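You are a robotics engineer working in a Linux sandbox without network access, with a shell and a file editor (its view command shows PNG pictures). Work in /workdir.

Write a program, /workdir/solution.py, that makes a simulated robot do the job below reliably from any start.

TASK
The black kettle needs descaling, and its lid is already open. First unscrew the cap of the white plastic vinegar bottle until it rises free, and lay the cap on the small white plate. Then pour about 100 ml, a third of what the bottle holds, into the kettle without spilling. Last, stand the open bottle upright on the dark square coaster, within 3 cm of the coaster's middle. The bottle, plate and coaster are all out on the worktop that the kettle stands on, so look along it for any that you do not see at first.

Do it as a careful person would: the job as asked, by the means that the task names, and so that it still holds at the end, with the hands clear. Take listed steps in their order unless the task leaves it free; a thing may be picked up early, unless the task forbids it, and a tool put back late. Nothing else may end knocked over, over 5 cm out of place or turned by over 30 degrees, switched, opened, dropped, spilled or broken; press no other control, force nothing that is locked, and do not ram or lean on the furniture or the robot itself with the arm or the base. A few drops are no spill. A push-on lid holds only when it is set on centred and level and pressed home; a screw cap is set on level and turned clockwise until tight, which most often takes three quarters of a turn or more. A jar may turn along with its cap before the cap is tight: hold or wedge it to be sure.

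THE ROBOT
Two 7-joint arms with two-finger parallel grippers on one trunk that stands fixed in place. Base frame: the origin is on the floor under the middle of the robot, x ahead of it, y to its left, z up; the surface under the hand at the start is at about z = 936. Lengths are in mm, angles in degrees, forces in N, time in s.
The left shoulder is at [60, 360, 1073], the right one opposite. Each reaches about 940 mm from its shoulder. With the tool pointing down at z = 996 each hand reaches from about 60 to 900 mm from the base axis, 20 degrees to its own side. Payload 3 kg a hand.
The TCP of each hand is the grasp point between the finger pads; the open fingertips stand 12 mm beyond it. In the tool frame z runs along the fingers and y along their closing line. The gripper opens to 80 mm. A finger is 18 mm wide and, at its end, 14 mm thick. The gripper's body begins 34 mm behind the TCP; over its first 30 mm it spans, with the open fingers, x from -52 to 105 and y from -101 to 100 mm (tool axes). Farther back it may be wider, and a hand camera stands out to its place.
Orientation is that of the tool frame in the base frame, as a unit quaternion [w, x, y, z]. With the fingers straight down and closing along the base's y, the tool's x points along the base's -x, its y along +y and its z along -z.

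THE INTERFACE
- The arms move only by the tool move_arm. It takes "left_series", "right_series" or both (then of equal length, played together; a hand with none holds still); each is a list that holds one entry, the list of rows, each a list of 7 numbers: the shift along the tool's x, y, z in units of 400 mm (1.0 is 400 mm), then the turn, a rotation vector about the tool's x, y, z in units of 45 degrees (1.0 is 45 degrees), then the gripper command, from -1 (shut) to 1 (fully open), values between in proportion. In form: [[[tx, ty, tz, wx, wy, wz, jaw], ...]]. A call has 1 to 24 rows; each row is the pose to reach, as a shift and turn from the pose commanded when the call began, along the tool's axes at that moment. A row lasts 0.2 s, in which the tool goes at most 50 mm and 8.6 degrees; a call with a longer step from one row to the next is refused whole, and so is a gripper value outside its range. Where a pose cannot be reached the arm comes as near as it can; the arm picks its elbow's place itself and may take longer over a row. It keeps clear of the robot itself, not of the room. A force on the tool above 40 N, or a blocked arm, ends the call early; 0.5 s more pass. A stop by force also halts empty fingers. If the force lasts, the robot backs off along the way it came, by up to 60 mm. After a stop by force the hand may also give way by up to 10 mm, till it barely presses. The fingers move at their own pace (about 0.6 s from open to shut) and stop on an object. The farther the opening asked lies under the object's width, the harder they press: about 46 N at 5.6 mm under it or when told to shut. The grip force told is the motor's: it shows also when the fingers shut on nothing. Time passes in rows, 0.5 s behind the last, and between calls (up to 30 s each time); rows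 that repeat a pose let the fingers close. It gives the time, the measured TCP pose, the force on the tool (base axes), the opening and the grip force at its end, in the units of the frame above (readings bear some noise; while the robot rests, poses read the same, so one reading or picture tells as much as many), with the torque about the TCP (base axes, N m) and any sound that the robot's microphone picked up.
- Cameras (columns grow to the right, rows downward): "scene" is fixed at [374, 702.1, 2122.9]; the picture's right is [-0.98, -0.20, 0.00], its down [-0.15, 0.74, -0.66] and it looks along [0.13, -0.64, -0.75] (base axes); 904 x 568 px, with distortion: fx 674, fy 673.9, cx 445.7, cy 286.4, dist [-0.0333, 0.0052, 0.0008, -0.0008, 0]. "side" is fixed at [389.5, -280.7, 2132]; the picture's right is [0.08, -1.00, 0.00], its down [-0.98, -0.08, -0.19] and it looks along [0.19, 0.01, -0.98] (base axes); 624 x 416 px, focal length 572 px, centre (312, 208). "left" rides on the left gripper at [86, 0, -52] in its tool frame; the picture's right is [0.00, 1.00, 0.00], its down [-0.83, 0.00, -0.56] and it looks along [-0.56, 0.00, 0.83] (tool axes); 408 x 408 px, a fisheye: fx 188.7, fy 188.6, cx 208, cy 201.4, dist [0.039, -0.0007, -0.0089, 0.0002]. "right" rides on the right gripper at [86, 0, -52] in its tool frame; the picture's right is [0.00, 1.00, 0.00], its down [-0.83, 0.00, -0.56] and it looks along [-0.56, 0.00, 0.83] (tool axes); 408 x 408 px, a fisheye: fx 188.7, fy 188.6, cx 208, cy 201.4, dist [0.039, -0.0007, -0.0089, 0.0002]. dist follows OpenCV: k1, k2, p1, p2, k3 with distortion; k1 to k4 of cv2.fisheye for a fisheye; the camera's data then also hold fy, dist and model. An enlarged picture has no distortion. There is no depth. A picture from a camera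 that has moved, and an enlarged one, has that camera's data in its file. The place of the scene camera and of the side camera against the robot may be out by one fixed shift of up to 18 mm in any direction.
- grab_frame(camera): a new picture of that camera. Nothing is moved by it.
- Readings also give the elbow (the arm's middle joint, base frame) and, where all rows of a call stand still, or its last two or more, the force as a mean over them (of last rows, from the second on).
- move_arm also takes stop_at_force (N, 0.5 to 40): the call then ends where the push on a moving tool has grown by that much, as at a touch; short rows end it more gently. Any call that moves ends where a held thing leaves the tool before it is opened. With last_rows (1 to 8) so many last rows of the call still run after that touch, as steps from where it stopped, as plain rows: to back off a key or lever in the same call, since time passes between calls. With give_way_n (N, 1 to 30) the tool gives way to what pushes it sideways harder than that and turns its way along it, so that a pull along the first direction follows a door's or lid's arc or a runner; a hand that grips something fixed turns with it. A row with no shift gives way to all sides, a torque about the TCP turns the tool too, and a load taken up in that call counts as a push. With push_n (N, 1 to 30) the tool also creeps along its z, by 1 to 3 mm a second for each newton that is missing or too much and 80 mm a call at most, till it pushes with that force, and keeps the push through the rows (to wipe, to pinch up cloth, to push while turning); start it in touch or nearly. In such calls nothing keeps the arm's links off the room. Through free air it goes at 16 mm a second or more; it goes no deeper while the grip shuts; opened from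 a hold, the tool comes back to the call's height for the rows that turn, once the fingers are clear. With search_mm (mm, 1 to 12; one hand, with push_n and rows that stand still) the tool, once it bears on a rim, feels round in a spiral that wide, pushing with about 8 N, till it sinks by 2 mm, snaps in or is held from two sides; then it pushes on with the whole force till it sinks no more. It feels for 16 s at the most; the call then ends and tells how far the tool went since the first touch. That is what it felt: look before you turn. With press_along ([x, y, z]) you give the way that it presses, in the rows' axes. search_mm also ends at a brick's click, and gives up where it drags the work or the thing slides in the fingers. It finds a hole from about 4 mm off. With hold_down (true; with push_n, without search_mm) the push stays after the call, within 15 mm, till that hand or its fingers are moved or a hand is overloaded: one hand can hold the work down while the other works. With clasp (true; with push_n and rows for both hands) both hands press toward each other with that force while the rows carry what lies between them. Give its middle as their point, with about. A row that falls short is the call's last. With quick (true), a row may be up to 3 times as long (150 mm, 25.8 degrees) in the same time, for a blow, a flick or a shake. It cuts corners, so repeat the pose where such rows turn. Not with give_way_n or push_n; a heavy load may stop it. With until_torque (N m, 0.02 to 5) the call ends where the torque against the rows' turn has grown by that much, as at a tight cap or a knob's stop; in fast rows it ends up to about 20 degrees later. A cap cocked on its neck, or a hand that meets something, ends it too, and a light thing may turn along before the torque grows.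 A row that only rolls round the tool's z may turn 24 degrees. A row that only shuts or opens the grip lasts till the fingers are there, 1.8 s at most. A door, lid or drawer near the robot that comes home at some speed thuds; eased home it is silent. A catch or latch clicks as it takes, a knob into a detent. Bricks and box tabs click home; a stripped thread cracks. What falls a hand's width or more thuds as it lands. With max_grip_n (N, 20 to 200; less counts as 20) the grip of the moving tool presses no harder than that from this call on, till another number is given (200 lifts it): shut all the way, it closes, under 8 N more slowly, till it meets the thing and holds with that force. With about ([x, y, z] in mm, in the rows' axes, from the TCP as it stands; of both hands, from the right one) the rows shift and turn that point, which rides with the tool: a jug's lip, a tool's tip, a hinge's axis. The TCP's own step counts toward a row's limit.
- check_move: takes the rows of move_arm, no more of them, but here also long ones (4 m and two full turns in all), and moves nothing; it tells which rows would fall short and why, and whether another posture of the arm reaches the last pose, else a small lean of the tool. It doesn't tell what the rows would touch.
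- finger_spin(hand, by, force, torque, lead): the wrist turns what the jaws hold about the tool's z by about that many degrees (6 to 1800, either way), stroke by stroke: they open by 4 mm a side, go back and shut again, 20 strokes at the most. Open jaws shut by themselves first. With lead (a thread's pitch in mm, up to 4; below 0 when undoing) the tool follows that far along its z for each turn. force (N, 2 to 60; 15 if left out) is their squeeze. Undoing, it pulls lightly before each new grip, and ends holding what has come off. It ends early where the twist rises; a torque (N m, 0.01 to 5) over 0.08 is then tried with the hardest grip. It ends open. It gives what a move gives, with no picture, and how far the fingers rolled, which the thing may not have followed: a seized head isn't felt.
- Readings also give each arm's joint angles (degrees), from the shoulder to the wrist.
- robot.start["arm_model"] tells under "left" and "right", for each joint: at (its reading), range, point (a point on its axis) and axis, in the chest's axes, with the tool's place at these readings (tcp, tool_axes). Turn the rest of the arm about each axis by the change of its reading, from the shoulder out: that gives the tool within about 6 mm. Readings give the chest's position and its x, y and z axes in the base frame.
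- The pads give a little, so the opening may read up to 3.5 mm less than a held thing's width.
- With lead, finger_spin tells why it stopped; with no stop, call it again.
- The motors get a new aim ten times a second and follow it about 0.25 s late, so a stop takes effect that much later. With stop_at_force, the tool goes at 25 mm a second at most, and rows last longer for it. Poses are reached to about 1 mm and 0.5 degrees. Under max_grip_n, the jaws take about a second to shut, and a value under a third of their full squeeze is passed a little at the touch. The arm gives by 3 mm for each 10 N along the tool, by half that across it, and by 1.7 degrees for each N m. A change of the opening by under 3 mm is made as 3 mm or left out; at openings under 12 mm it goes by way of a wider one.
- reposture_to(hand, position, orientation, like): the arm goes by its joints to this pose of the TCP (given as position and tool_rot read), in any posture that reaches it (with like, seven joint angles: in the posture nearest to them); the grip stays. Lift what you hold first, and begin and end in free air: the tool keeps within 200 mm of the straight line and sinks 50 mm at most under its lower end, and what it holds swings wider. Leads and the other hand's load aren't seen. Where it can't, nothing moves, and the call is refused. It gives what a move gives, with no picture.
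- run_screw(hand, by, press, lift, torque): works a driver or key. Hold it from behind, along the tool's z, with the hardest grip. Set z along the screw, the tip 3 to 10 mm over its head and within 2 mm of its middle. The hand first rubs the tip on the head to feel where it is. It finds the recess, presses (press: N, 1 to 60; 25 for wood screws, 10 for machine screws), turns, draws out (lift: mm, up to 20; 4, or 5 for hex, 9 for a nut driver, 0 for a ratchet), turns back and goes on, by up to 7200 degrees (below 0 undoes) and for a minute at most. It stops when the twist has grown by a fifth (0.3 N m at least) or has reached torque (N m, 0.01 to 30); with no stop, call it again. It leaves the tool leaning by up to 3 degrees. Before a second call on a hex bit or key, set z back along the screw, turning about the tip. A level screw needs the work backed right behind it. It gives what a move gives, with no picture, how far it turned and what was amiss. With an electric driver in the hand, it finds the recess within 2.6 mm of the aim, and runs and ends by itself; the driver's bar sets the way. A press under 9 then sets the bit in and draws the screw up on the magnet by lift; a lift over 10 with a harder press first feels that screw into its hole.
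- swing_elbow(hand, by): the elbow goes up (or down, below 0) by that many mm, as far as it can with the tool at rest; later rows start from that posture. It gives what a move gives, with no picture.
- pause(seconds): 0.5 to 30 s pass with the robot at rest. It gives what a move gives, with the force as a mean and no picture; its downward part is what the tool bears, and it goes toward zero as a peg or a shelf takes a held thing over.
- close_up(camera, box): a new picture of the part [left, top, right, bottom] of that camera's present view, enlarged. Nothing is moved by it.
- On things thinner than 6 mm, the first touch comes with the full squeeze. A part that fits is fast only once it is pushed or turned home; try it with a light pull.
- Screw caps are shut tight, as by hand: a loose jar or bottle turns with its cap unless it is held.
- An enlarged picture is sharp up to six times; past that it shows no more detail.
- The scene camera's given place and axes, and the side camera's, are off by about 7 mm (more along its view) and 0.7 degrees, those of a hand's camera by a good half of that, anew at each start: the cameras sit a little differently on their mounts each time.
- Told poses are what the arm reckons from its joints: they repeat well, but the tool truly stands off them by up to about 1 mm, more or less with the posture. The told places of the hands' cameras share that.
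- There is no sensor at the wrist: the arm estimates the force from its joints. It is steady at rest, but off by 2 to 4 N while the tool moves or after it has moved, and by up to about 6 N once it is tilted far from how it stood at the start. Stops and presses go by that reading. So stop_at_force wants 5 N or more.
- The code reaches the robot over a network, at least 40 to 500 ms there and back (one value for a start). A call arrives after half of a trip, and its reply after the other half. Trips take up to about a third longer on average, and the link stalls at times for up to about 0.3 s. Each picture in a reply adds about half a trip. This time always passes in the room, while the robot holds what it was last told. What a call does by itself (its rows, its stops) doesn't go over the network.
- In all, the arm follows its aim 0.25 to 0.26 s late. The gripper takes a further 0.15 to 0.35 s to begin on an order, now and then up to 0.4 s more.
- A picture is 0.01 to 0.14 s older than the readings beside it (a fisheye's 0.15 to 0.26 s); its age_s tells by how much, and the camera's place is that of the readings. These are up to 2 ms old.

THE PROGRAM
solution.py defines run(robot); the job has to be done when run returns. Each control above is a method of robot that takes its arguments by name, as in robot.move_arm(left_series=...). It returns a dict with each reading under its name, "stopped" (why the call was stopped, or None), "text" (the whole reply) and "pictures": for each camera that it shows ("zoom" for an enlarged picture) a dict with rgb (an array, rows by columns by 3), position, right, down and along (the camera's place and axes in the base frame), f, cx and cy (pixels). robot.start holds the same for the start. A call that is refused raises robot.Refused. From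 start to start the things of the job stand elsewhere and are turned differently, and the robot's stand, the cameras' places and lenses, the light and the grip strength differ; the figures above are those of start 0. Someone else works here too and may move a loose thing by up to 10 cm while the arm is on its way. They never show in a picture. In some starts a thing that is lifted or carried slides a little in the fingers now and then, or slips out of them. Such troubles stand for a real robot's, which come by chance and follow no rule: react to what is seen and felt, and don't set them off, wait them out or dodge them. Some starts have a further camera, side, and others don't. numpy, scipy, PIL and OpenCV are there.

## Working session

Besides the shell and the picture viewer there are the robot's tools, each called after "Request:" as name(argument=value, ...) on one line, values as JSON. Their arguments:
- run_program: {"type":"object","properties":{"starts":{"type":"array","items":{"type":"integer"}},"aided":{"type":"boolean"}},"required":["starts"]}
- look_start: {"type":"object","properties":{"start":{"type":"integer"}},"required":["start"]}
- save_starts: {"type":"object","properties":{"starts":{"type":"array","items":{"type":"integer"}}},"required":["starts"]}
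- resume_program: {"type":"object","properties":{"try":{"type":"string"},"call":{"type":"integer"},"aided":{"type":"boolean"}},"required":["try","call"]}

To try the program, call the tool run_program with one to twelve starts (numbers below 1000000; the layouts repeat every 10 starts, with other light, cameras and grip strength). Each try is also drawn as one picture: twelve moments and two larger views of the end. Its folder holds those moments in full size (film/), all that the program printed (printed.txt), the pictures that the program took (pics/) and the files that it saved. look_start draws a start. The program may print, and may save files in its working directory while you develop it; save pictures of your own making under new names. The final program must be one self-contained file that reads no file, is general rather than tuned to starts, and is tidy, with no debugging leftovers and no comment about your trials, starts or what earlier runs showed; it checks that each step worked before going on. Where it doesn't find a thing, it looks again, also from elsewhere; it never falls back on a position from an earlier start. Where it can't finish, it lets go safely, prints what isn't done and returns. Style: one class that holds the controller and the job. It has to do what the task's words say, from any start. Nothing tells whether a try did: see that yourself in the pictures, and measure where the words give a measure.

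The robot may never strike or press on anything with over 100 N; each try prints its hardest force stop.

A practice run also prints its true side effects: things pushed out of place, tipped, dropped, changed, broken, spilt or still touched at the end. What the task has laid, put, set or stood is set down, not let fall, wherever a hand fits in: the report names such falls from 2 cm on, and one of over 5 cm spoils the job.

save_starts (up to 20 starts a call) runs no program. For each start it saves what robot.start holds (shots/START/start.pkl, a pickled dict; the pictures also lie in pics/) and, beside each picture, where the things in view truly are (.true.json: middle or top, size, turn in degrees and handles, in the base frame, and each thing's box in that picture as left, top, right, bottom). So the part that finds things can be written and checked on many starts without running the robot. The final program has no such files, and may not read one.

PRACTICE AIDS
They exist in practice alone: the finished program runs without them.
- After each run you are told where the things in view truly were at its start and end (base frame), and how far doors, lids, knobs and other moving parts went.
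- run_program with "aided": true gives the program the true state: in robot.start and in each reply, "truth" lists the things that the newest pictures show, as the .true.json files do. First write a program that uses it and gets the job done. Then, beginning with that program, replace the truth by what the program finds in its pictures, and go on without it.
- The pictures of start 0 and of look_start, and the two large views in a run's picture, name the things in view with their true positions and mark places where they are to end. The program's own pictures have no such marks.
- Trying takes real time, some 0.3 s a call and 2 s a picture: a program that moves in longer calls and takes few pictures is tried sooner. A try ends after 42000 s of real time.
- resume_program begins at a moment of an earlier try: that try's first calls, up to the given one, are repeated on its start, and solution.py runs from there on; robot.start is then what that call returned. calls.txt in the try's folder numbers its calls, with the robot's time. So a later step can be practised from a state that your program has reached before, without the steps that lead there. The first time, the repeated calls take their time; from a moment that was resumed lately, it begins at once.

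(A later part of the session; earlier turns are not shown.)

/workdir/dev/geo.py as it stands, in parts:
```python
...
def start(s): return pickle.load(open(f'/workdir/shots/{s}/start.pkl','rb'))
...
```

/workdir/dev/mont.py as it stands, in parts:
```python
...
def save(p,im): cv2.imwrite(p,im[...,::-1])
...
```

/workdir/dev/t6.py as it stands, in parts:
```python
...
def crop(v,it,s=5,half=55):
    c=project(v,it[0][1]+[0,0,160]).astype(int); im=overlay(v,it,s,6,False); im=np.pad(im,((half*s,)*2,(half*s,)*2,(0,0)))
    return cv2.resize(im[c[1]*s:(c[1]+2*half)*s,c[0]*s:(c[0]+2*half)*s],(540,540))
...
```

```bash
cd /workdir; sed -n 330,910p solution.py
```

```text
def eased(steps):
    """Shares of a way for about so many rows, gently started and ended."""
    count = max(1, int(np.ceil(steps)))
    return np.cumsum(np.convolve(np.ones(count), np.ones(3))) / (3 * count)


def easy_heading(foot):
    """The direction in which the right hand points most easily when it holds a bottle at foot."""
    shoulder = SHOULDERS["right"]
    bend = np.interp(distance(foot, shoulder), [400, 550, 750, 850, 900], [70, 60, 50, 40, 30])
    return bearing(foot[:2] - shoulder) - bend


def wrist_gap(foot, heading, place):
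    """How far a place lies from the right hand and wrist when they hold a bottle at foot."""
    behind = -turn(UP, heading)[:, 0]
    return distance(place, foot + behind * np.clip((place - foot) @ behind, 0, 300))


def seat(hold):
    """The held bottle's foot and axes in the tool frame, given its slide, its sideways roll and its lean."""
    slide, roll, lean = hold
    askew = turn(UP, roll) @ turn(Y, lean)
    return askew @ (HELD_FOOT - slide * X), askew @ HELD_AXES


def drained(course, times):
    """For each of the GUESSES, how much has left a bottle by these times if tilted along a course of (time, tilt)."""
    onsets, gains, drain_times = GUESSES.T
    tick = 0.04
    ticks = np.arange(course[0][0], np.max(times) + 2 * tick, tick)
    lost = [np.zeros_like(onsets)]
    for tilt in np.interp(ticks, *np.transpose(course)):
        lost.append(lost[-1] + tick * np.maximum(gains * (tilt - onsets) - lost[-1], 0) / drain_times)
    return np.array(lost)[np.searchsorted(ticks, times)]


def credence(course, rests):
    """How likely each of the GUESSES is, given rests with (time, force) readings that each have their own offset.

    A rest's first reading may be wrong, as the arm sometimes still creeps then.
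    """
    misfit = (ODDITIES ** 2).sum(1)
    for rest in rests:
        if len(rest) > 1:
            times, forces = zip(*rest)
            gaps = (drained(course, times) - np.array(forces)[:, 2:] * ML_PER_NEWTON) / WEIGHING_NOISE
            misfit += np.minimum(len(rest) * gaps.var(0), (len(rest) - 1) * gaps[1:].var(0) + STRAY_MISFIT)
    odds = np.exp((misfit.min() - misfit) / 2)
    return odds / odds.sum()


class Descaling:
    def __init__(self, robot):
        self.robot = robot
        self.now = robot.start
        self.jaws = {"left": 1.0, "right": 1.0}
        self.cameras = {hand: (CAMERA_PLACE, CAMERA_AXES, 0.3) for hand in ("left", "right")}
        self.clear_x = self.pose("left")[0][0] + 30
        self.things = {}
        self.hold = None
        self.has_cap = False
        self.capped = True
        self.course = []

    def run(self):
        steps = [("finding the things", self.survey),
                 ("unscrewing the cap", self.unscrew),
                 ("laying the cap on the plate", self.lay_cap),
                 ("pouring the vinegar into the kettle", self.pour),
                 ("standing the bottle on the coaster", self.stand_on_coaster)]
        for index, (deed, step) in enumerate(steps):
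            try:
                if not any(step() for _ in range(ATTEMPTS)):
                    raise RuntimeError(f"{deed} did not work")
            except (RuntimeError, self.robot.Refused) as trouble:
                print(f"Stopped: {trouble}. Not done: {', '.join(name for name, _ in steps[index:])}.")
                self.let_go()
                return
        print("Done.")

    def let_go(self):
        """Set down what the hands still hold and clear them."""
        for free_hand in (self.free_left, self.free_right):
            try:
                free_hand()
            except (RuntimeError, self.robot.Refused) as trouble:
                print(f"A hand could not be cleared: {trouble}.")

    def free_left(self):
        if self.has_cap:
            self.clear_left()
            self.move("left", self.things["plate"].foot + 60 * UP, downward(0))
            self.lower_to_touch("left", TABLE_Z + CAP_UNDER_TCP)
            self.has_cap = False
        self.grip("left", max(self.width("left"), 56))
        self.park_left()

    def free_right(self):
        if self.hold is not None and self.tilt() > 10:
            self.tip(0)
            self.stage()
        if self.hold is not None:
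            self.put_back()
        self.release_bottle()

    # Moving

    def call(self, control, **arguments):
        self.now = getattr(self.robot, control)(**arguments)
        return self.now

    def pose(self, hand):
        w, x, y, z = self.now[f"{hand}_tool_rot"]
        return np.array(self.now[f"{hand}_position"], float), Rotation.from_quat([x, y, z, w]).as_matrix()

    def width(self, hand):
        return self.now[f"{hand}_gripper_width"]

    def follow(self, hand, poses, **options):
        """Pass through poses, one a row. Returns why the arm stopped early, if it did."""
        for first in range(0, len(poses), 24):
            position, rotation = self.pose(hand)
            rows = [[*(rotation.T @ (place - position) / 400),
                     *Rotation.from_matrix(rotation.T @ axes).as_rotvec(degrees=True) / 45, self.jaws[hand]]
                    for place, axes in poses[first:first + 24]]
            stopped = self.call("move_arm", **{f"{hand}_series": [np.round(rows, 6).tolist()]}, **options)["stopped"]
            if stopped:
                return stopped
        return None

    def glide(self, hand, poses):
        """Pass through poses in free air. False if a held thing was lost on the way."""
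        stopped = self.follow(hand, poses)
        if self.lost_load(hand):
            return False
        if stopped or np.linalg.norm(self.pose(hand)[0] - poses[-1][0]) > 8:
            raise RuntimeError(f"the {hand} hand did not get where it should ({stopped or 'out of reach'})")
        return True

    def move(self, hand, position, rotation=None, step=35, swing=7):
        """Glide straight to a pose, by at most step and swing a row."""
        start, axes = self.pose(hand)
        turning = np.zeros(3) if rotation is None else Rotation.from_matrix(axes.T @ rotation).as_rotvec(degrees=True)
        shares = eased(max(np.linalg.norm(position - start) / step, np.linalg.norm(turning) / swing))
        return self.glide(hand, [(start + (position - start) * share, axes @ turn(turning, share)) for share in shares])

    def rise(self, hand, height):
        position = self.pose(hand)[0]
        return position[2] > height - 3 or self.move(hand, np.array([*position[:2], height]), step=25)

    def lower_to_touch(self, hand, height):
        """Lower the load till it bears, as it should with the TCP near this height. False if it was lost."""
        for _ in range(ATTEMPTS):
            start, rotation = self.pose(hand)
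            poses = [(np.array([*start[:2], z]), rotation) for z in np.arange(start[2] - 2, height - 12, -2)]
            touched = self.follow(hand, poses, stop_at_force=5)
            if self.lost_load(hand):
                return False
            level = self.pose(hand)[0][2]
            if touched and (level < height + 4 or start[2] - 3 < level < height + 15):
                return True
        raise RuntimeError(f"the {hand} hand's load did not come to rest where it should")

    def grip(self, hand, opening):
        self.jaws[hand] = min(opening, 80) / 40 - 1
        self.follow(hand, [self.pose(hand)] * 2)

    def lost_load(self, hand):
        """Notice from the jaws' width that the cap or the bottle has gone."""
        if hand == "left" and self.has_cap and not CAP_MIN_WIDTH < self.width(hand) < 40:
            self.has_cap = False
            return True
        if hand == "right" and self.hold is not None and not 60 < self.width(hand) < 75:
            self.hold = None
            self.things["bottle"].seen = False
            return True
        return False

    def clear_left(self):
        """Bring the left hand out from under the wall cupboards and up over the things."""
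        if self.pose("left")[0][0] > self.clear_x + 5:
            self.rise("left", TABLE_Z + 80)
            self.move("left", np.array([self.clear_x, *self.pose("left")[0][1:]]))
        self.rise("left", TRAVEL_Z)

    def park_left(self, place=LOOKOUTS[0]):
        self.clear_left()
        self.move("left", np.array([min(place[0], self.clear_x), *place[1:]]), downward(0))

    # Seeing

    def picture(self, hand):
        return self.robot.grab_frame(camera=hand)["pictures"][hand]

    def tool_view(self, hand, picture):
        """A picture with the hand's own gripper blanked, placed in the tool frame."""
        view = make_view(picture)
        if self.width(hand) > 79:
            self.cameras[hand] = max(self.cameras[hand], calibrate(view), key=lambda mount: mount[2])
        view.eye, view.axes, _ = self.cameras[hand]
        hide(view, own_parts(self.width(hand)))
        return view

    def view(self, hand, picture=None):
        """What a hand's camera sees of the room, with the grippers and the hand's own load blanked."""
        view = self.tool_view(hand, picture or self.picture(hand))
        position, rotation = self.pose(hand)
        parts = []
        if hand == "left" and self.has_cap:
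            parts.append(revolve([(-8, 22), (18, 22)]))
        if hand == "right" and self.hold is not None:
            foot, axes = seat(self.hold)
            parts += [part * [1.06, 1.06, 1] @ axes.T + foot for part in SHAPES[self.shape("bottle")][1]]
        other_position, other_rotation = self.pose("left" if hand == "right" else "right")
        for part in OTHER_HAND:
            part = (part @ other_rotation.T + other_position - position) @ rotation
            if (part.mean(0) - view.eye) @ view.axes[:, 2] > 0:
                parts.append(part)
        hide(view, parts)
        return moved(view, position, rotation)

    def shape(self, name):
        return "open bottle" if name == "bottle" and not self.capped else name

    def spot(self, name, views, area=WORKTOP, base=TABLE_Z):
        """Note where a thing stands if the views show it."""
        found = locate(views, self.shape(name), area, base)
        if found:
            self.things[name] = found
        return bool(found)

    def search(self, name):
        """Look for a thing all along the worktop, from one lookout of the left hand after another."""
        for lookout in LOOKOUTS:
            self.park_left(lookout)
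            found = self.spot(name, [self.view("left")], LEFT_HAND_AREA if name == "cap" else WORKTOP)
            if found:
                break
        self.park_left()
        return found

    def knows(self, name):
        return name in self.things and self.things[name].seen

    def find(self, name):
        """Where a thing stands; it is searched for if it has not been seen or has been lost from sight."""
        if not (self.knows(name) or self.search(name)):
            raise RuntimeError(f"the {name} is not to be seen")
        return self.things[name].foot

    def stays(self, name, view, slack=np.inf):
        """Note where a known thing is in a new view. False if it is not within slack of where it was."""
        old, views = self.things[name], [view]
        new = refine(views, self.shape(name), old.foot, old.yaw)
        if new.support > 0.45:
            self.things[name] = new
        elif not self.spot(name, views, np.array([old.foot[:2] - 130, old.foot[:2] + 130]), old.foot[2]):
            old.seen = False
        return self.things[name].seen and distance(old.foot, self.things[name].foot) < slack

    def measure_hold(self):
        """See from its shoulder and neck how the bottle sits in the fingers."""
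        view = self.tool_view("right", self.picture("right"))

        def upper_outline(eye):
            points, tangents = silhouette(SHAPES[self.shape("bottle")][1], eye, 1.5)
            return points[points[:, 2] > 100], tangents[points[:, 2] > 100]

        hold, support = max((fit_outline([view], None, upper_outline, seat, guess)
                             for guess in block(range(0, 49, 8), [-4, 0, 4], [0])), key=lambda fit: fit[1])
        if support > 0.5:
            self.hold = hold

    # Handling the bottle

    def hand_pose(self, place, axes, height=0.0):
        """The right hand's pose that gives the bottle these axes, with its point at that height at place."""
        hold = np.zeros(3) if self.hold is None else self.hold
        foot, held_axes = seat(hold)
        rotation = axes @ seat(hold * [1, 1, 0])[1].T
        return place - rotation @ (foot + height * held_axes[:, 2]), rotation

    def bottle_point(self, height=0.0):
        """Where the held bottle's axis is, at this height over its foot."""
        position, rotation = self.pose("right")
        foot, axes = seat(self.hold)
        return position + rotation @ (foot + height * axes[:, 2])

    def heading(self):
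        return bearing(self.pose("right")[1][:, 2])

    def tilt(self):
        """How far the held bottle is tilted from upright."""
        axis = self.pose("right")[1] @ seat(self.hold * [1, 1, 0])[1][:, 2]
        return np.degrees(np.arctan2(np.hypot(*axis[:2]), axis[2]))

    def heading_for(self, foot):
        """A heading for the right hand at foot that keeps it away from the plate and the kettle."""
        easy = easy_heading(foot)

        def cost(heading):
            plate, kettle = (wrist_gap(foot, heading, self.things[name].foot) for name in ("plate", "kettle"))
            return max(0, 150 - plate) ** 2 / 100 + max(0, 230 - kettle) + abs(heading - easy)

        return min(np.arange(easy - 5, min(easy + 26, bearing(foot[:2] - SHOULDERS["right"]) - 15), 5), key=cost)

    def take_bottle(self):
        """Have the bottle in the right hand."""
        for _ in range(ATTEMPTS):
            if self.hold is None and self.close_in():
                self.grip("right", 0)
                self.hold = np.zeros(3)
                self.lost_load("right")
            if self.hold is not None:
                return
        raise RuntimeError("the bottle could not be taken")

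    def close_in(self):
        """Bring the open right hand round the bottle, looking on the way. False if the bottle has moved."""
        self.release_bottle()
        axes = turn(UP, self.heading_for(self.find("bottle")))
        for back, up, slack in ((90, TRAVEL_Z - TABLE_Z + HELD_FOOT[0], 20), (90, 90, 15), (90, 0, 15), (45, 0, 5)):
            self.move("right", *self.hand_pose(self.things["bottle"].foot + axes @ [-back, 0, up], axes), step=25)
            if not self.stays("bottle", self.view("right"), slack):
                return False
        return self.move("right", *self.hand_pose(self.things["bottle"].foot, axes), step=15)

    def release_bottle(self):
        """Open the right hand, draw it back from the bottle and raise it."""
        if self.jaws["right"] < 1:
            self.hold = None
            self.grip("right", 80)
            position, rotation = self.pose("right")
            self.move("right", position + rotation @ [0, 0, -85] + 3 * UP, step=15)
        self.rise("right", TRAVEL_Z)

    def carry(self, foot, heading, step=20):
        return self.move("right", *self.hand_pose(foot, turn(UP, heading)), step=step, swing=5)

    def lift_bottle(self):
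        """Take the bottle and lift it clear of the worktop. False if it has to be taken anew."""
        self.take_bottle()
        foot = self.bottle_point()
        return foot[2] > CARRY_Z - 10 or (self.carry(np.array([*foot[:2], CARRY_Z]), self.heading(), step=10)
                                          and self.keeps_hold(12))

    def keeps_hold(self, slide, roll=8):
        """True if the bottle has slid and rolled by less than this. Else it is put back, to be taken anew."""
        self.measure_hold()
        if self.hold[0] < slide and abs(self.hold[1]) < roll:
            return True
        self.put_back()
        return False

    def put_back(self):
        """Stand the bottle where it last stood and let it go."""
        foot = self.things["bottle"].foot
        if self.set_down(foot, self.heading_for(foot)):
            self.release_bottle()

    def set_down(self, foot, heading):
        """Carry the upright bottle to just over foot and lower it till it stands. False if it was lost."""
        if distance(self.bottle_point(), foot) > 15:
            if not self.carry(np.array([*foot[:2], CARRY_Z]), heading):
                return False
            self.measure_hold()
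        if not self.lower_to_touch("right", foot[2] - HELD_FOOT[0] + self.hold[0]):
            return False
        self.things["bottle"].foot = np.array([*self.bottle_point(60)[:2], foot[2]])
        return True

    def shift_bottle(self, shortfall):
        """Have the bottle stand, held, on a free spot of the worktop where shortfall is not positive."""
        self.take_bottle()
        bottle, plate, coaster, kettle = (self.things[name].foot for name in ("bottle", "plate", "coaster", "kettle"))

        def cost(place):
            wants = [shortfall(place), 400 - distance(place, SHOULDERS["right"]), 2 * (125 - distance(place, coaster)),
                     210 - wrist_gap(place, easy_heading(place), plate), 250 - distance(place, kettle)]
            return 10 * np.maximum(wants, 0).sum() + distance(place, bottle)

        spot = min(block(self.clear_x - np.arange(0, 170, 10), np.arange(-480, 0, 10), [TABLE_Z]), key=cost)
        return distance(spot, bottle) < 20 or (self.lift_bottle() and self.set_down(spot, easy_heading(spot)))

    # The job

    def survey(self):
        views = [self.view(hand, self.robot.start["pictures"][hand]) for hand in ("left", "right")]
        names = ("kettle", "bottle", "plate", "coaster")
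        for name in names:
            self.spot(name, views)
        for name in names:
            self.find(name)
        self.clear_x = self.things["kettle"].foot[0] - CUPBOARD_MARGIN
        self.park_left()
        x, y, z, w = Rotation.from_matrix(turn(UP, READY_HEADING) @ HELD_AXES.T).as_quat()
        self.call("reposture_to", hand="right", position=READY.tolist(), orientation=[w, x, y, z], like=READY_JOINTS)
        return np.linalg.norm(self.pose("right")[0] - READY) < 8

    def unscrew(self):
        if not (self.shift_bottle(lambda place: distance(place, SHOULDERS["left"]) - 715) and self.keeps_hold(10, 2.5)):
            return False
        foot = np.array([*self.bottle_point(BOTTLE_HEIGHT)[:2], TABLE_Z])
        self.move("left", foot + UP * (BOTTLE_HEIGHT + 75), downward(self.heading() - 30))
        seen = refine([self.view("left")], "bottle", foot, 0)
        if seen.support > 0.45 and distance(seen.foot, foot) < 10:
            foot = seen.foot
        self.grip("left", 56)
        self.move("left", foot + UP * BOTTLE_HEIGHT, step=15)
        self.grip("left", 0)
        if self.width("left") < CAP_MIN_WIDTH:
            self.grip("left", 80)
            self.park_left()
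            return False
        for attempt in range(4):
            if self.capped or attempt:
                self.call("finger_spin", hand="left", by=-720, force=40, torque=2.0, lead=-3)
            position, rotation = self.pose("left")
            upward = [(position + UP * height, rotation) for height in range(3, 19, 3)]
            if self.now["left_gripper_force"] > 3 and not self.follow("left", upward, stop_at_force=10):
                break
            if self.width("left") < CAP_MIN_WIDTH:
                break
        else:
            raise RuntimeError("the cap does not come off")
        self.has_cap, self.capped = True, False
        self.rise("left", TRAVEL_Z)
        return True

    def hover_left(self, name):
        """Bring the left hand down to just over a thing, looking on the way. False if the thing has moved."""
        self.find(name)
        self.clear_left()
        for height, leeway, slack in ((TRAVEL_Z - TABLE_Z, 0, 25), (130, 60, 15)):
            place = self.things[name].foot + height * UP
            place[0] = min(place[0], self.clear_x + leeway)
            if not (self.move("left", place, downward(0)) and self.stays(name, self.view("left"), slack)):
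                return False
        return self.move("left", self.things[name].foot + 50 * UP)

    def fetch_cap(self):
        """Take the cap up again after it has left the fingers, from the bottle's neck or else from the worktop."""
        self.grip("left", 80)
        self.park_left()
        if not self.knows("cap") and self.unscrew():
            return self.has_cap
        cap = self.find("cap")
        if not (self.shift_bottle(lambda place: 230 - wrist_gap(place, easy_heading(place), cap))
                and self.hover_left("cap")):
            return False
        self.grip("left", 56)
        self.move("left", self.things.pop("cap").foot + UP * (CAP_UNDER_TCP + 2), step=10)
        self.grip("left", 0)
        self.has_cap = True
        return not self.lost_load("left") and self.rise("left", TABLE_Z + 80)

    def lay_cap(self):
        if not ((self.has_cap or self.fetch_cap()) and self.hover_left("plate")):
            return False
        floor = self.things["plate"].foot + PLATE_FLOOR * UP
        felt = (self.move("left", floor + UP * (CAP_UNDER_TCP + 12), step=12)
                and self.lower_to_touch("left", floor[2] + CAP_UNDER_TCP))
        self.has_cap = False
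        self.grip("left", 56)
        self.rise("left", TABLE_Z + 90)
        view = self.view("left")
        fits = [refine([view], "cap", floor + shift, 0) for shift in block([-15, 0, 15], [-15, 0, 15], [0])]
        seen = max(fit.support for fit in fits) > 0.4 and self.stays("plate", view, 30)
        self.grip("left", 80)
        self.park_left()
        return seen or (felt and not self.search("cap"))

    def stage(self):
        """Hold the upright bottle a little way before the kettle."""
        return self.carry(self.things["kettle"].foot + STAGING, STAGING_HEADING)

    def pour_pose(self, tilt):
        kettle = self.things["kettle"]
        frame = turn(UP, np.clip(kettle.yaw + 5, -115, -95))
        short, above = (np.interp(tilt, POUR_PATH[:, 0], POUR_PATH[:, column]) for column in (1, 2))
        short += self.hold[0] * np.interp(tilt, [70, 80], [0.5, 0])
        mouth = kettle.foot + frame @ [-8, -short, KETTLE_HEIGHT + above]
        return self.hand_pose(mouth, frame @ turn(X, -tilt), BOTTLE_HEIGHT)

    def tip(self, tilt, wait=0.0):
        """After waiting, tilt the bottle along the pouring path and note when it had which tilt."""
        start = self.tilt()
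        shares = eased(round(abs(tilt - start)) / 3)
        still = [self.pose("right")] * round(wait / ROW_TIME)
        if not self.glide("right", still + [self.pour_pose(angle) for angle in start + (tilt - start) * shares]):
            raise RuntimeError("the bottle slipped out of the hand")
        times = self.now["clock"] - CALL_TAIL + ARM_LAG - ROW_TIME * np.arange(len(shares), -1, -1)
        self.course += zip(times, [start, *(start + (self.tilt() - start) * shares)])

    def takes_aim(self):
        """Correct the leaning bottle for any slide. False if it slid too far or the kettle is not under it."""
        self.measure_hold()
        kettle = self.things["kettle"]
        seen = refine([self.view("right")], "kettle", kettle.foot, kettle.yaw)
        if not self.move("right", *self.pour_pose(AIMING_TILT), step=10, swing=3):
            raise RuntimeError("the bottle slipped out of the hand")
        return self.hold[0] < 30 and seen.support > 0.3 and distance(seen.foot, kettle.foot) < 15

    def weigh(self):
        """The time and the force on the resting right hand."""
        self.follow("right", [self.pose("right")] * WEIGHING_ROWS)
        return self.now["clock"] - CALL_TAIL - ROW_TIME * WEIGHING_ROWS / 2, np.array(self.now["right_mean force"])

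    def meter(self):
        """Tilt the bottle step by step till the dose has run out, and right it.

        Forces compare only while the arm rests. The losses weighed at rest tell how the bottle drains, and that
        tells what runs out while the arm moves. Returns how much ran out and how much of that was weighed.
        """
        self.course, rests = [], [[]]
        self.tip(FIRST_POURING_TILT)
        for _ in range(10 * READINGS_PER_TILT):
            begun = self.now["clock"]
            time, force = self.weigh()
            if rests[-1] and distance(force, rests[-1][-1][1]) > 0.2:
                rests.append([])
            rests[-1].append((time, force))
            odds, period, tilt = credence(self.course, rests), self.now["clock"] - begun, self.tilt()
            delay = period - CALL_TAIL - ROW_TIME * WEIGHING_ROWS
            waits = np.arange(0, period + 0.3, ROW_TIME)
            lost = drained(self.course, self.now["clock"] + delay + RIGHTING_TIME + waits)
            totals = lost @ odds
            over_lip = GUESSES[:, 1] * (tilt - GUESSES[:, 0]) - lost[0]
            most = over_lip @ odds + min(20, 1.5 * np.sqrt(np.cov(over_lip, aweights=odds, ddof=0)))
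            if totals[-1] > DOSE - 3:
                best = np.argmin(abs(totals - DOSE))
                self.tip(0, waits[best])
                weighed = sum(rest[-1][1][2] - rest[0][1][2] for rest in rests) * ML_PER_NEWTON
                return totals[best], weighed
            further = (min(MOST_OVER_LIP, DOSE + 20 - totals[0]) - most) / USUAL_GUESS[1]
            if further > 0.8 and len(rests[-1]) >= READINGS_PER_TILT:
                self.tip(tilt + min(further, 3))
                rests.append([])
        self.tip(0)
        raise RuntimeError("the dose did not run out")

    def pour(self):
        self.find("kettle")
        if not (self.lift_bottle() and self.stage() and self.keeps_hold(20)
                and self.stays("kettle", self.view("right"), 20)
                and self.move("right", *self.pour_pose(0), step=20, swing=5)):
            return False
        self.tip(AIMING_TILT)
        if not self.takes_aim():
            self.tip(0)
            return False
        poured, weighed = self.meter()
        print(f"Poured about {poured:.0f} ml, {weighed:.0f} ml of it weighed at rest.")
        self.measure_hold()
        self.stage()
        return True

    def stand_on_coaster(self):
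        if not self.lift_bottle():
            return False
        heading = self.heading_for(self.find("coaster"))
        if not self.carry(self.things["coaster"].foot + [-30, -130, 45], heading - 10):
            return False
        self.measure_hold()
        if not self.stays("coaster", self.view("left"), 20):
            self.stage()
            return False
        if not self.set_down(self.things["coaster"].foot + COASTER_HEIGHT * UP, heading):
            return False
        self.release_bottle()
        self.stays("bottle", self.view("right"))
        self.move("right", self.pose("right")[0] - 160 * Y)
        bottle, view = self.find("bottle"), self.view("left")
        hide(view, [part * [1.2, 1.2, 1] + bottle for part in BODY_PARTS])
        self.stays("coaster", view)
        return distance(bottle, self.find("coaster")) < 20


def run(robot):
    Descaling(robot).run()
```

View /workdir/runs/019_start6557/film.png

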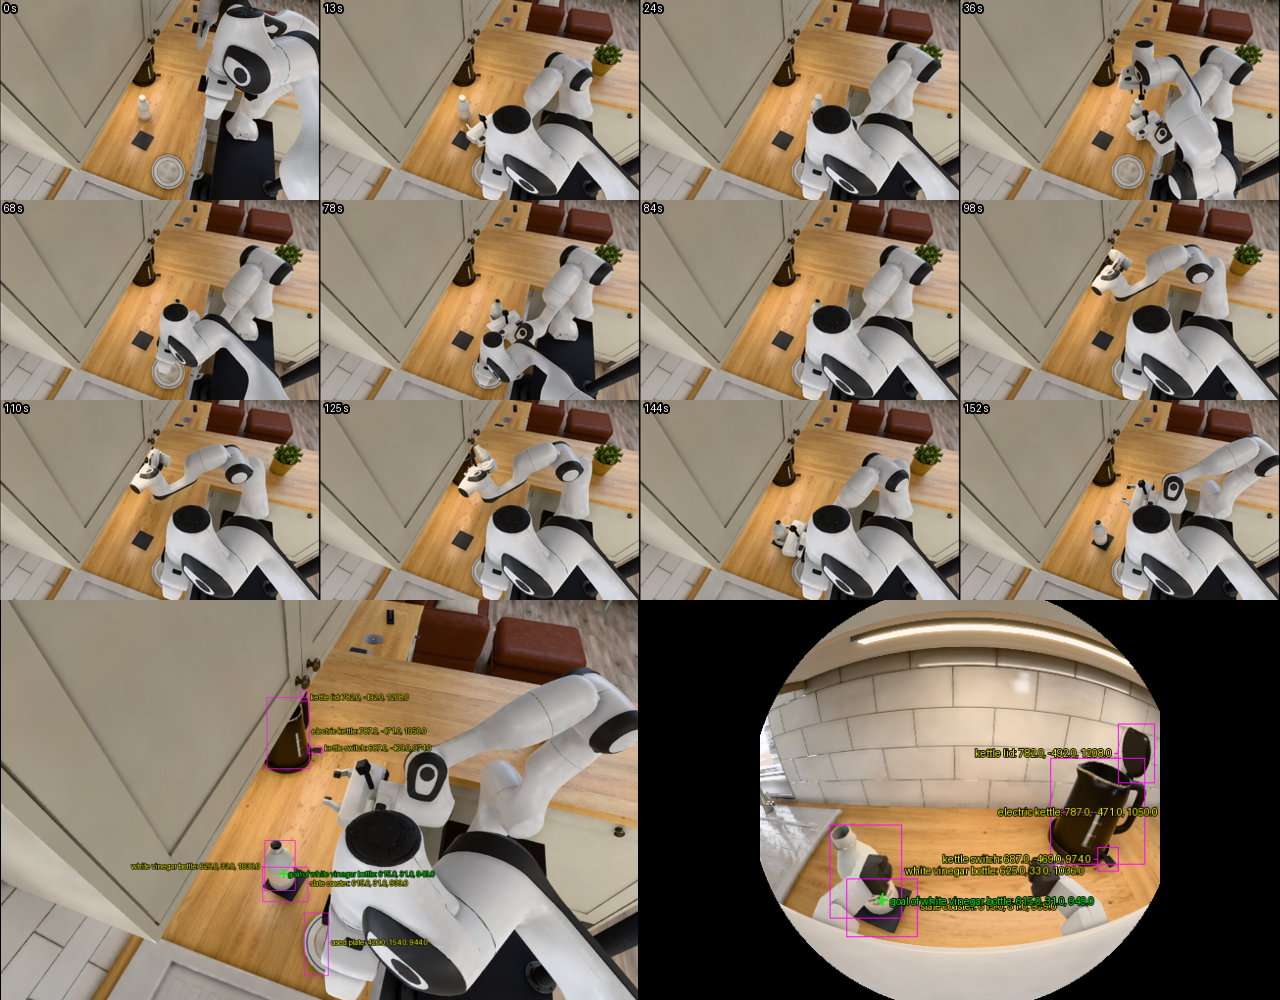

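```bash
cd /workdir/dev; sed -e "s/018\*/019*/; s/d\[-2:\]/d.split('start')[-1]/g" v1.py > v3.py; timeout 550 python3 v3.py; ls ../runs/019_start6557/pics ../runs/019_start6557/film
```

```text
1002 [1, 1, 1, 1, 0, 6, 5, 5]
10991 [-2, -1, -1, 4, 4, 10, 9, 9]
12005 [1, 4, 1, 1, 1, 1, 9, 9, 14, 19]
13017 [0, 0, 0, 0, 0, 0, 0, 0, 1, 0, 0]
2113 [0, 0, 0, 1, 1, 1, 1, 1, 1, 1, 0]
3224 [1, 1, 1, 1, 1, 1, 1, 0, 1]
4335 [0, 4, 5, 1, 1, 1, 1, 1, 1, 1, 1]
5446 [1, 1, 1, 1, 1, 1, 1, 1, 1, 1, 1]
6557 [0, 2, 1, 2, 1, 1, 1, 1, 3, 3, 3]
7668 [0, 0, 0, 1, 1, 1, 0, 0, 5, 5, 5]
8779 [0, 0, 0, 1, 1, 2, 1, 1, 1, 1, 0]
9880 [1, 37, 37, 5, 1, 0, 0, 1, 1, 2, 1, 1]
../runs/019_start6557/film:
00_0s.png
01_13s.png
02_24s.png
03_36s.png
04_68s.png
05_78s.png
06_84s.png
07_98s.png
08_110s.png
09_125s.png
10_144s.png
11_152s.png

../runs/019_start6557/pics:
000_left.json
000_left.png
000_right.json
000_right.png
000_scene.json
000_scene.png
000_side.json
000_side.png
005_right.json
005_right.png
007_right.json
007_right.png
010_right.json
010_right.png
012_right.json
012_right.png
017_right.json
017_right.png
020_right.json
020_right.png
023_right.json
023_right.png
025_left.json
025_left.png
036_left.json
036_left.png
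038_left.json
038_left.png
046_left.json
046_left.png
052_right.json
052_right.png
055_right.json
055_right.png
056_right.json
056_right.png
060_right.json
060_right.png
061_right.json
061_right.png
086_right.json
086_right.png
090_right.json
090_right.png
091_left.json
091_left.png
093_right.json
093_right.png
099_right.json
099_right.png
102_left.json
102_left.png
```

```bash
cd /workdir; python3 - <<'E'
import glob,re
for d in sorted(glob.glob('runs/018*')+glob.glob('runs/019*')):
    C=[(float(m[1]),m[2]) for m in re.findall(r'(\d+) ([\d.]+) s (\w+)',open(d+'/calls.txt').read())]
    i=[k for k,c in enumerate(C) if c[1]=='finger_spin'][0]
    dt=[round(C[k][0]-C[k-1][0],1) for k in range(i-3,i+12) if C[k][1]!='grab_frame']
    print(d[5:].ljust(16),i+1,dt, 'end', [round(C[k][0]-C[k-1][0],1) for k in range(len(C)-8,len(C)) if C[k][1]!='grab_frame'])
E
```

```text
018_start70      24 [1.4, 2.2, 1.5, 22.4, 1.7, 1.4, 2.7, 1.8, 1.6, 1.4, 2.1, 1.4, 1.5] end [4.6, 1.3, 2.2, 2.6, 2.0]
018_start71      24 [1.5, 2.3, 1.6, 22.5, 1.8, 1.5, 2.9, 1.9, 1.7, 1.5, 2.3, 1.6, 1.8] end [4.9, 1.3, 2.4, 2.8, 2.2]
018_start72      19 [1.6, 2.2, 2.0, 21.2, 1.9, 1.4, 3.3, 2.0, 1.7, 1.5, 2.3, 1.5, 1.6] end [4.8, 1.5, 2.2, 2.5, 2.2]
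018_start73      24 [1.7, 2.0, 1.9, 19.7, 1.8, 1.4, 3.0, 1.9, 1.6, 1.4, 2.5, 1.4, 1.6] end [4.8, 1.3, 2.2, 2.5, 2.1]
018_start74      19 [1.4, 2.2, 1.5, 22.2, 1.8, 1.5, 2.8, 1.9, 1.6, 1.4, 2.1, 1.4, 1.5] end [4.4, 1.3, 2.2, 2.6, 2.1]
018_start75      39 [2.1, 2.3, 2.3, 22.4, 2.2, 1.8, 3.5, 2.4, 2.1, 1.9, 2.8, 1.8, 2.0] end [5.2, 1.5, 2.7, 2.9, 2.6]
018_start76      24 [1.9, 2.5, 2.2, 34.0, 2.0, 1.7, 3.1, 2.3, 2.1, 1.6, 2.5, 1.7, 1.9] end [5.1, 1.6, 2.5, 2.8, 2.6]
018_start77      24 [1.6, 2.3, 1.5, 22.7, 1.8, 1.5, 3.2, 2.1, 1.8, 1.5, 2.4, 1.5, 1.7] end [4.7, 1.5, 2.5, 2.7, 2.2]
018_start78      24 [1.9, 2.4, 2.8, 22.2, 2.1, 1.6, 3.2, 2.2, 2.0, 1.6, 2.4, 1.6, 1.8] end [4.9, 1.5, 2.4, 2.8, 2.4]
018_start79      40 [1.5, 2.0, 1.9, 22.2, 1.8, 1.4, 2.6, 1.9, 1.6, 1.4, 2.6, 1.4, 1.6] end [4.4, 1.4, 2.2, 2.4, 2.1]
018_start80      24 [1.6, 2.3, 2.1, 22.2, 1.9, 1.5, 2.9, 2.0, 1.8, 1.5, 2.5, 1.3, 1.7] end [4.9, 1.5, 2.3, 2.7, 2.3]
018_start81      24 [1.8, 2.4, 2.2, 22.7, 2.1, 1.8, 3.1, 2.4, 2.2, 1.7, 2.7, 2.1, 1.9] end [5.2, 1.7, 2.5, 2.9, 2.5]
019_start1002    19 [1.6, 2.3, 2.1, 22.7, 1.9, 1.5, 3.4, 2.0, 1.9, 1.5, 2.3, 1.6, 1.7] end [4.3, 1.5, 2.3, 2.6, 2.2]
019_start10991   24 [1.4, 2.2, 1.6, 22.2, 1.8, 1.4, 2.8, 1.9, 1.8, 1.4, 2.4, 1.4, 1.6] end [4.6, 1.5, 2.2, 2.4, 2.2]
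019_start12005   24 [1.6, 2.0, 1.9, 22.3, 1.7, 1.4, 3.0, 1.8, 1.6, 1.4, 2.2, 1.4, 1.6] end [4.4, 1.5, 2.2, 2.3, 2.0]
019_start13017   24 [1.5, 2.1, 1.4, 22.3, 1.8, 1.4, 3.0, 1.9, 1.7, 1.4, 2.3, 1.4, 1.6] end [4.7, 1.4, 2.2, 2.6, 2.1]
019_start2113    24 [1.6, 2.0, 1.5, 34.6, 1.9, 1.4, 3.1, 2.0, 1.7, 1.5, 2.4, 1.5, 1.6] end [4.7, 1.5, 2.2, 2.7, 2.2]
019_start3224    19 [1.5, 2.0, 2.0, 22.1, 1.8, 1.4, 3.0, 1.9, 1.6, 1.4, 2.4, 1.3, 1.6] end [4.6, 1.2, 2.2, 2.5, 2.1]
019_start4335    24 [1.9, 2.4, 2.2, 23.0, 2.1, 1.8, 3.1, 2.3, 2.0, 1.7, 2.6, 1.6, 1.8] end [5.0, 1.5, 2.5, 2.9, 2.5]
019_start5446    24 [1.6, 2.2, 2.1, 33.8, 1.9, 1.6, 2.8, 2.0, 1.7, 1.5, 2.3, 1.5, 1.6] end [4.6, 1.5, 2.2, 2.7, 2.1]
019_start6557    24 [1.5, 2.2, 1.4, 22.3, 1.7, 1.5, 2.9, 1.9, 1.7, 1.4, 2.0, 1.4, 1.6] end [4.9, 1.2, 2.2, 2.6, 2.1]
019_start7668    24 [2.0, 2.4, 2.1, 22.6, 1.9, 1.8, 3.2, 2.2, 2.0, 1.5, 2.6, 1.4, 1.8] end [4.9, 1.6, 2.3, 2.8, 2.3]
019_start8779    24 [1.4, 2.2, 1.4, 22.2, 1.8, 1.5, 2.6, 1.9, 1.7, 1.3, 2.4, 1.4, 1.6] end [4.6, 1.2, 2.2, 2.5, 2.0]
019_start9880    39 [1.6, 2.0, 1.9, 22.3, 1.8, 1.5, 2.8, 1.9, 1.7, 1.5, 2.3, 1.4, 1.6] end [4.6, 1.4, 2.2, 2.7, 2.1]
```

View /workdir/view/ends.png

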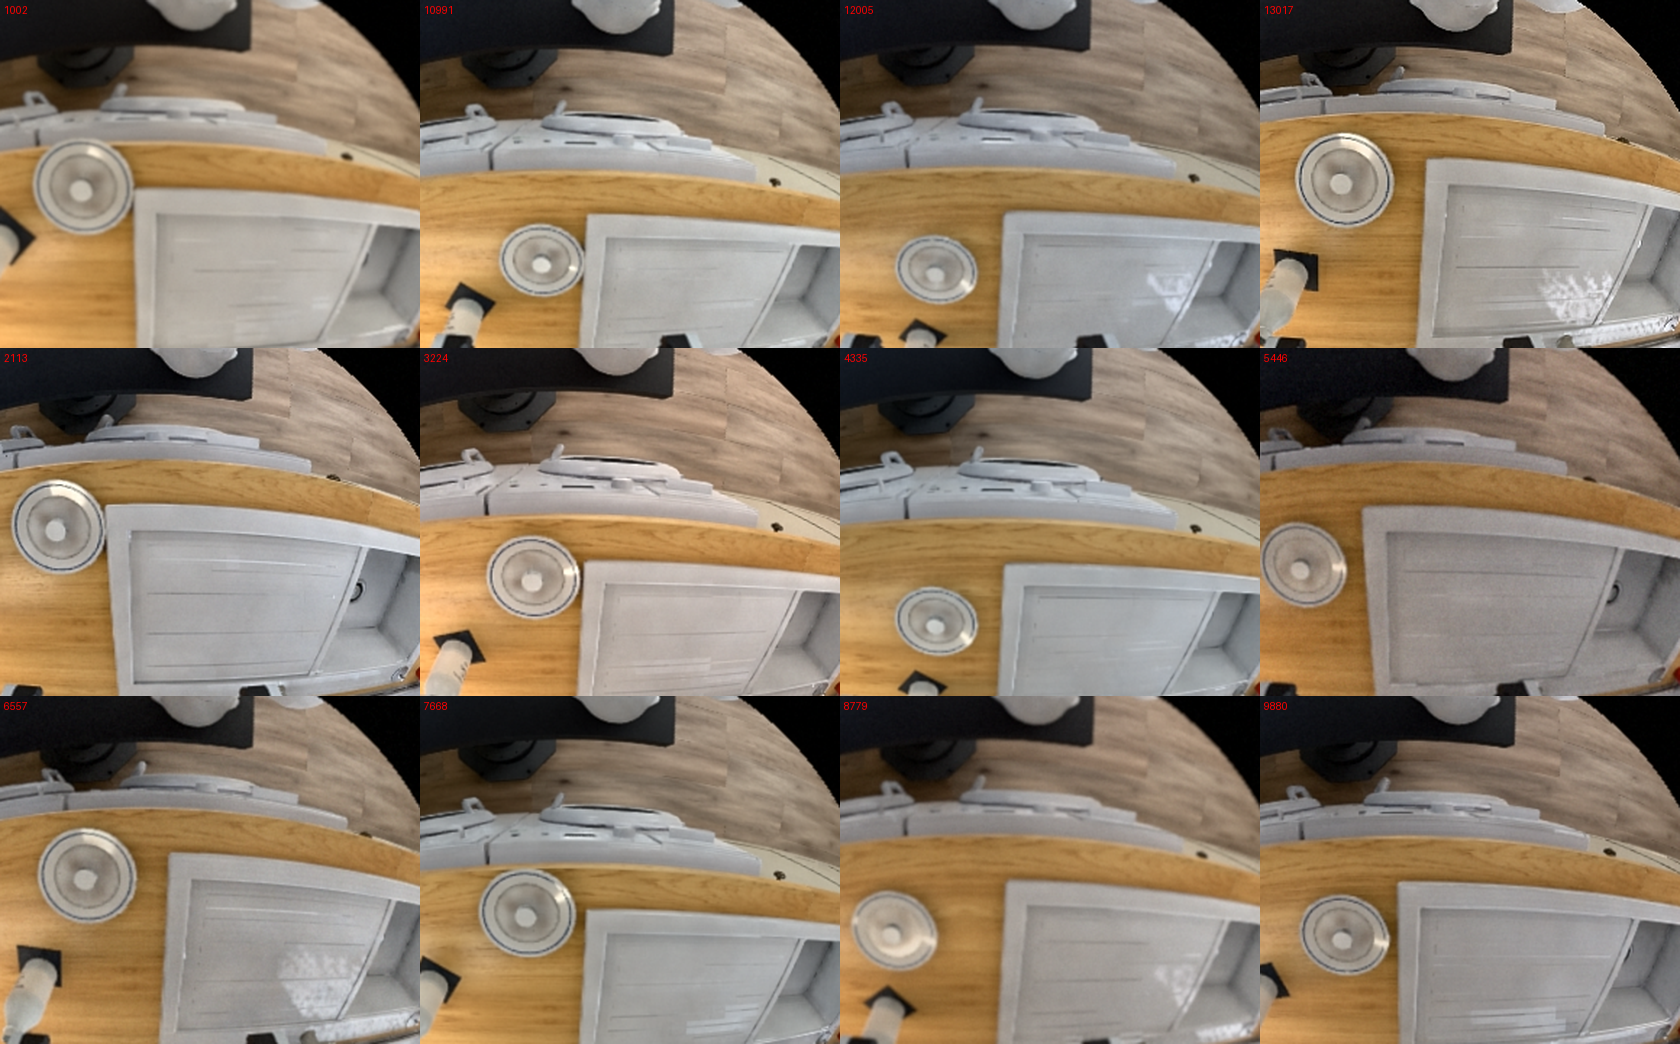

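View /workdir/view/pours.png

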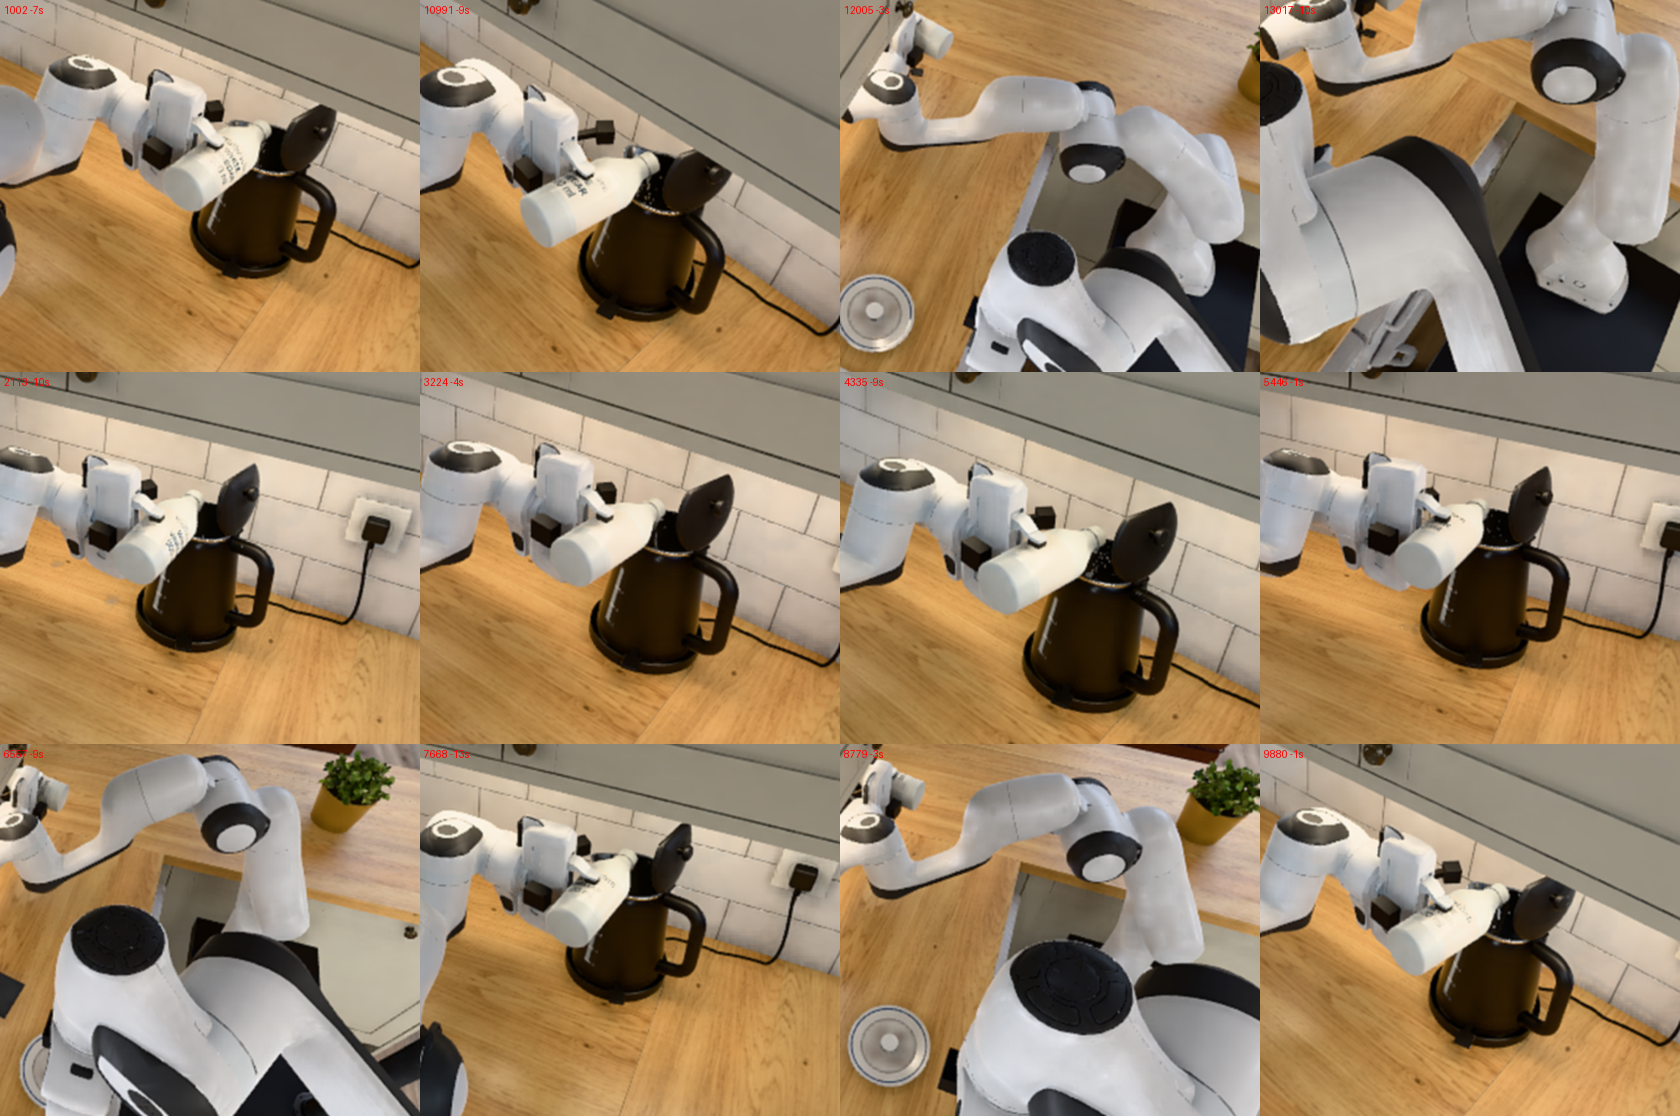

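```bash
cd /workdir; python3 - <<'E'
import glob
from PIL import Image, ImageDraw
rows=[]
for s in ('2113','5446'):
    F=sorted(glob.glob(f'runs/019_start{s}/film/*.png')); print([f.split('/')[-1] for f in F])
    ims=[]
    for f in (F[0],F[5],F[8],F[11]):
        im=Image.open(f).convert('RGB'); w,h=im.size
        im=im.crop((int(w*.47),int(h*.5),int(w*.75),int(h*.85))).resize((450,350),Image.LANCZOS)
        ImageDraw.Draw(im).text((4,4),s+' '+f.split('/')[-1],fill=(255,0,0)); ims.append(im)
    rows.append(ims)
M=Image.new('RGB',(1800,700))
for r,ims in enumerate(rows):
    for c,im in enumerate(ims): M.paste(im,(c*450,r*350))
M.save('view/a.png')
E
cat > solution.py <<'E'
def run(robot):
    print("stopped:", robot.start["stopped"])
    print(robot.start["text"])
E
```

```text
['00_0s.png', '01_12s.png', '02_23s.png', '03_34s.png', '04_74s.png', '05_85s.png', '06_98s.png', '07_113s.png', '08_126s.png', '09_142s.png', '10_160s.png', '11_169s.png']
['00_0s.png', '01_12s.png', '02_23s.png', '03_34s.png', '04_74s.png', '05_86s.png', '06_91s.png', '07_104s.png', '08_120s.png', '09_134s.png', '10_153s.png', '11_166s.png']
```

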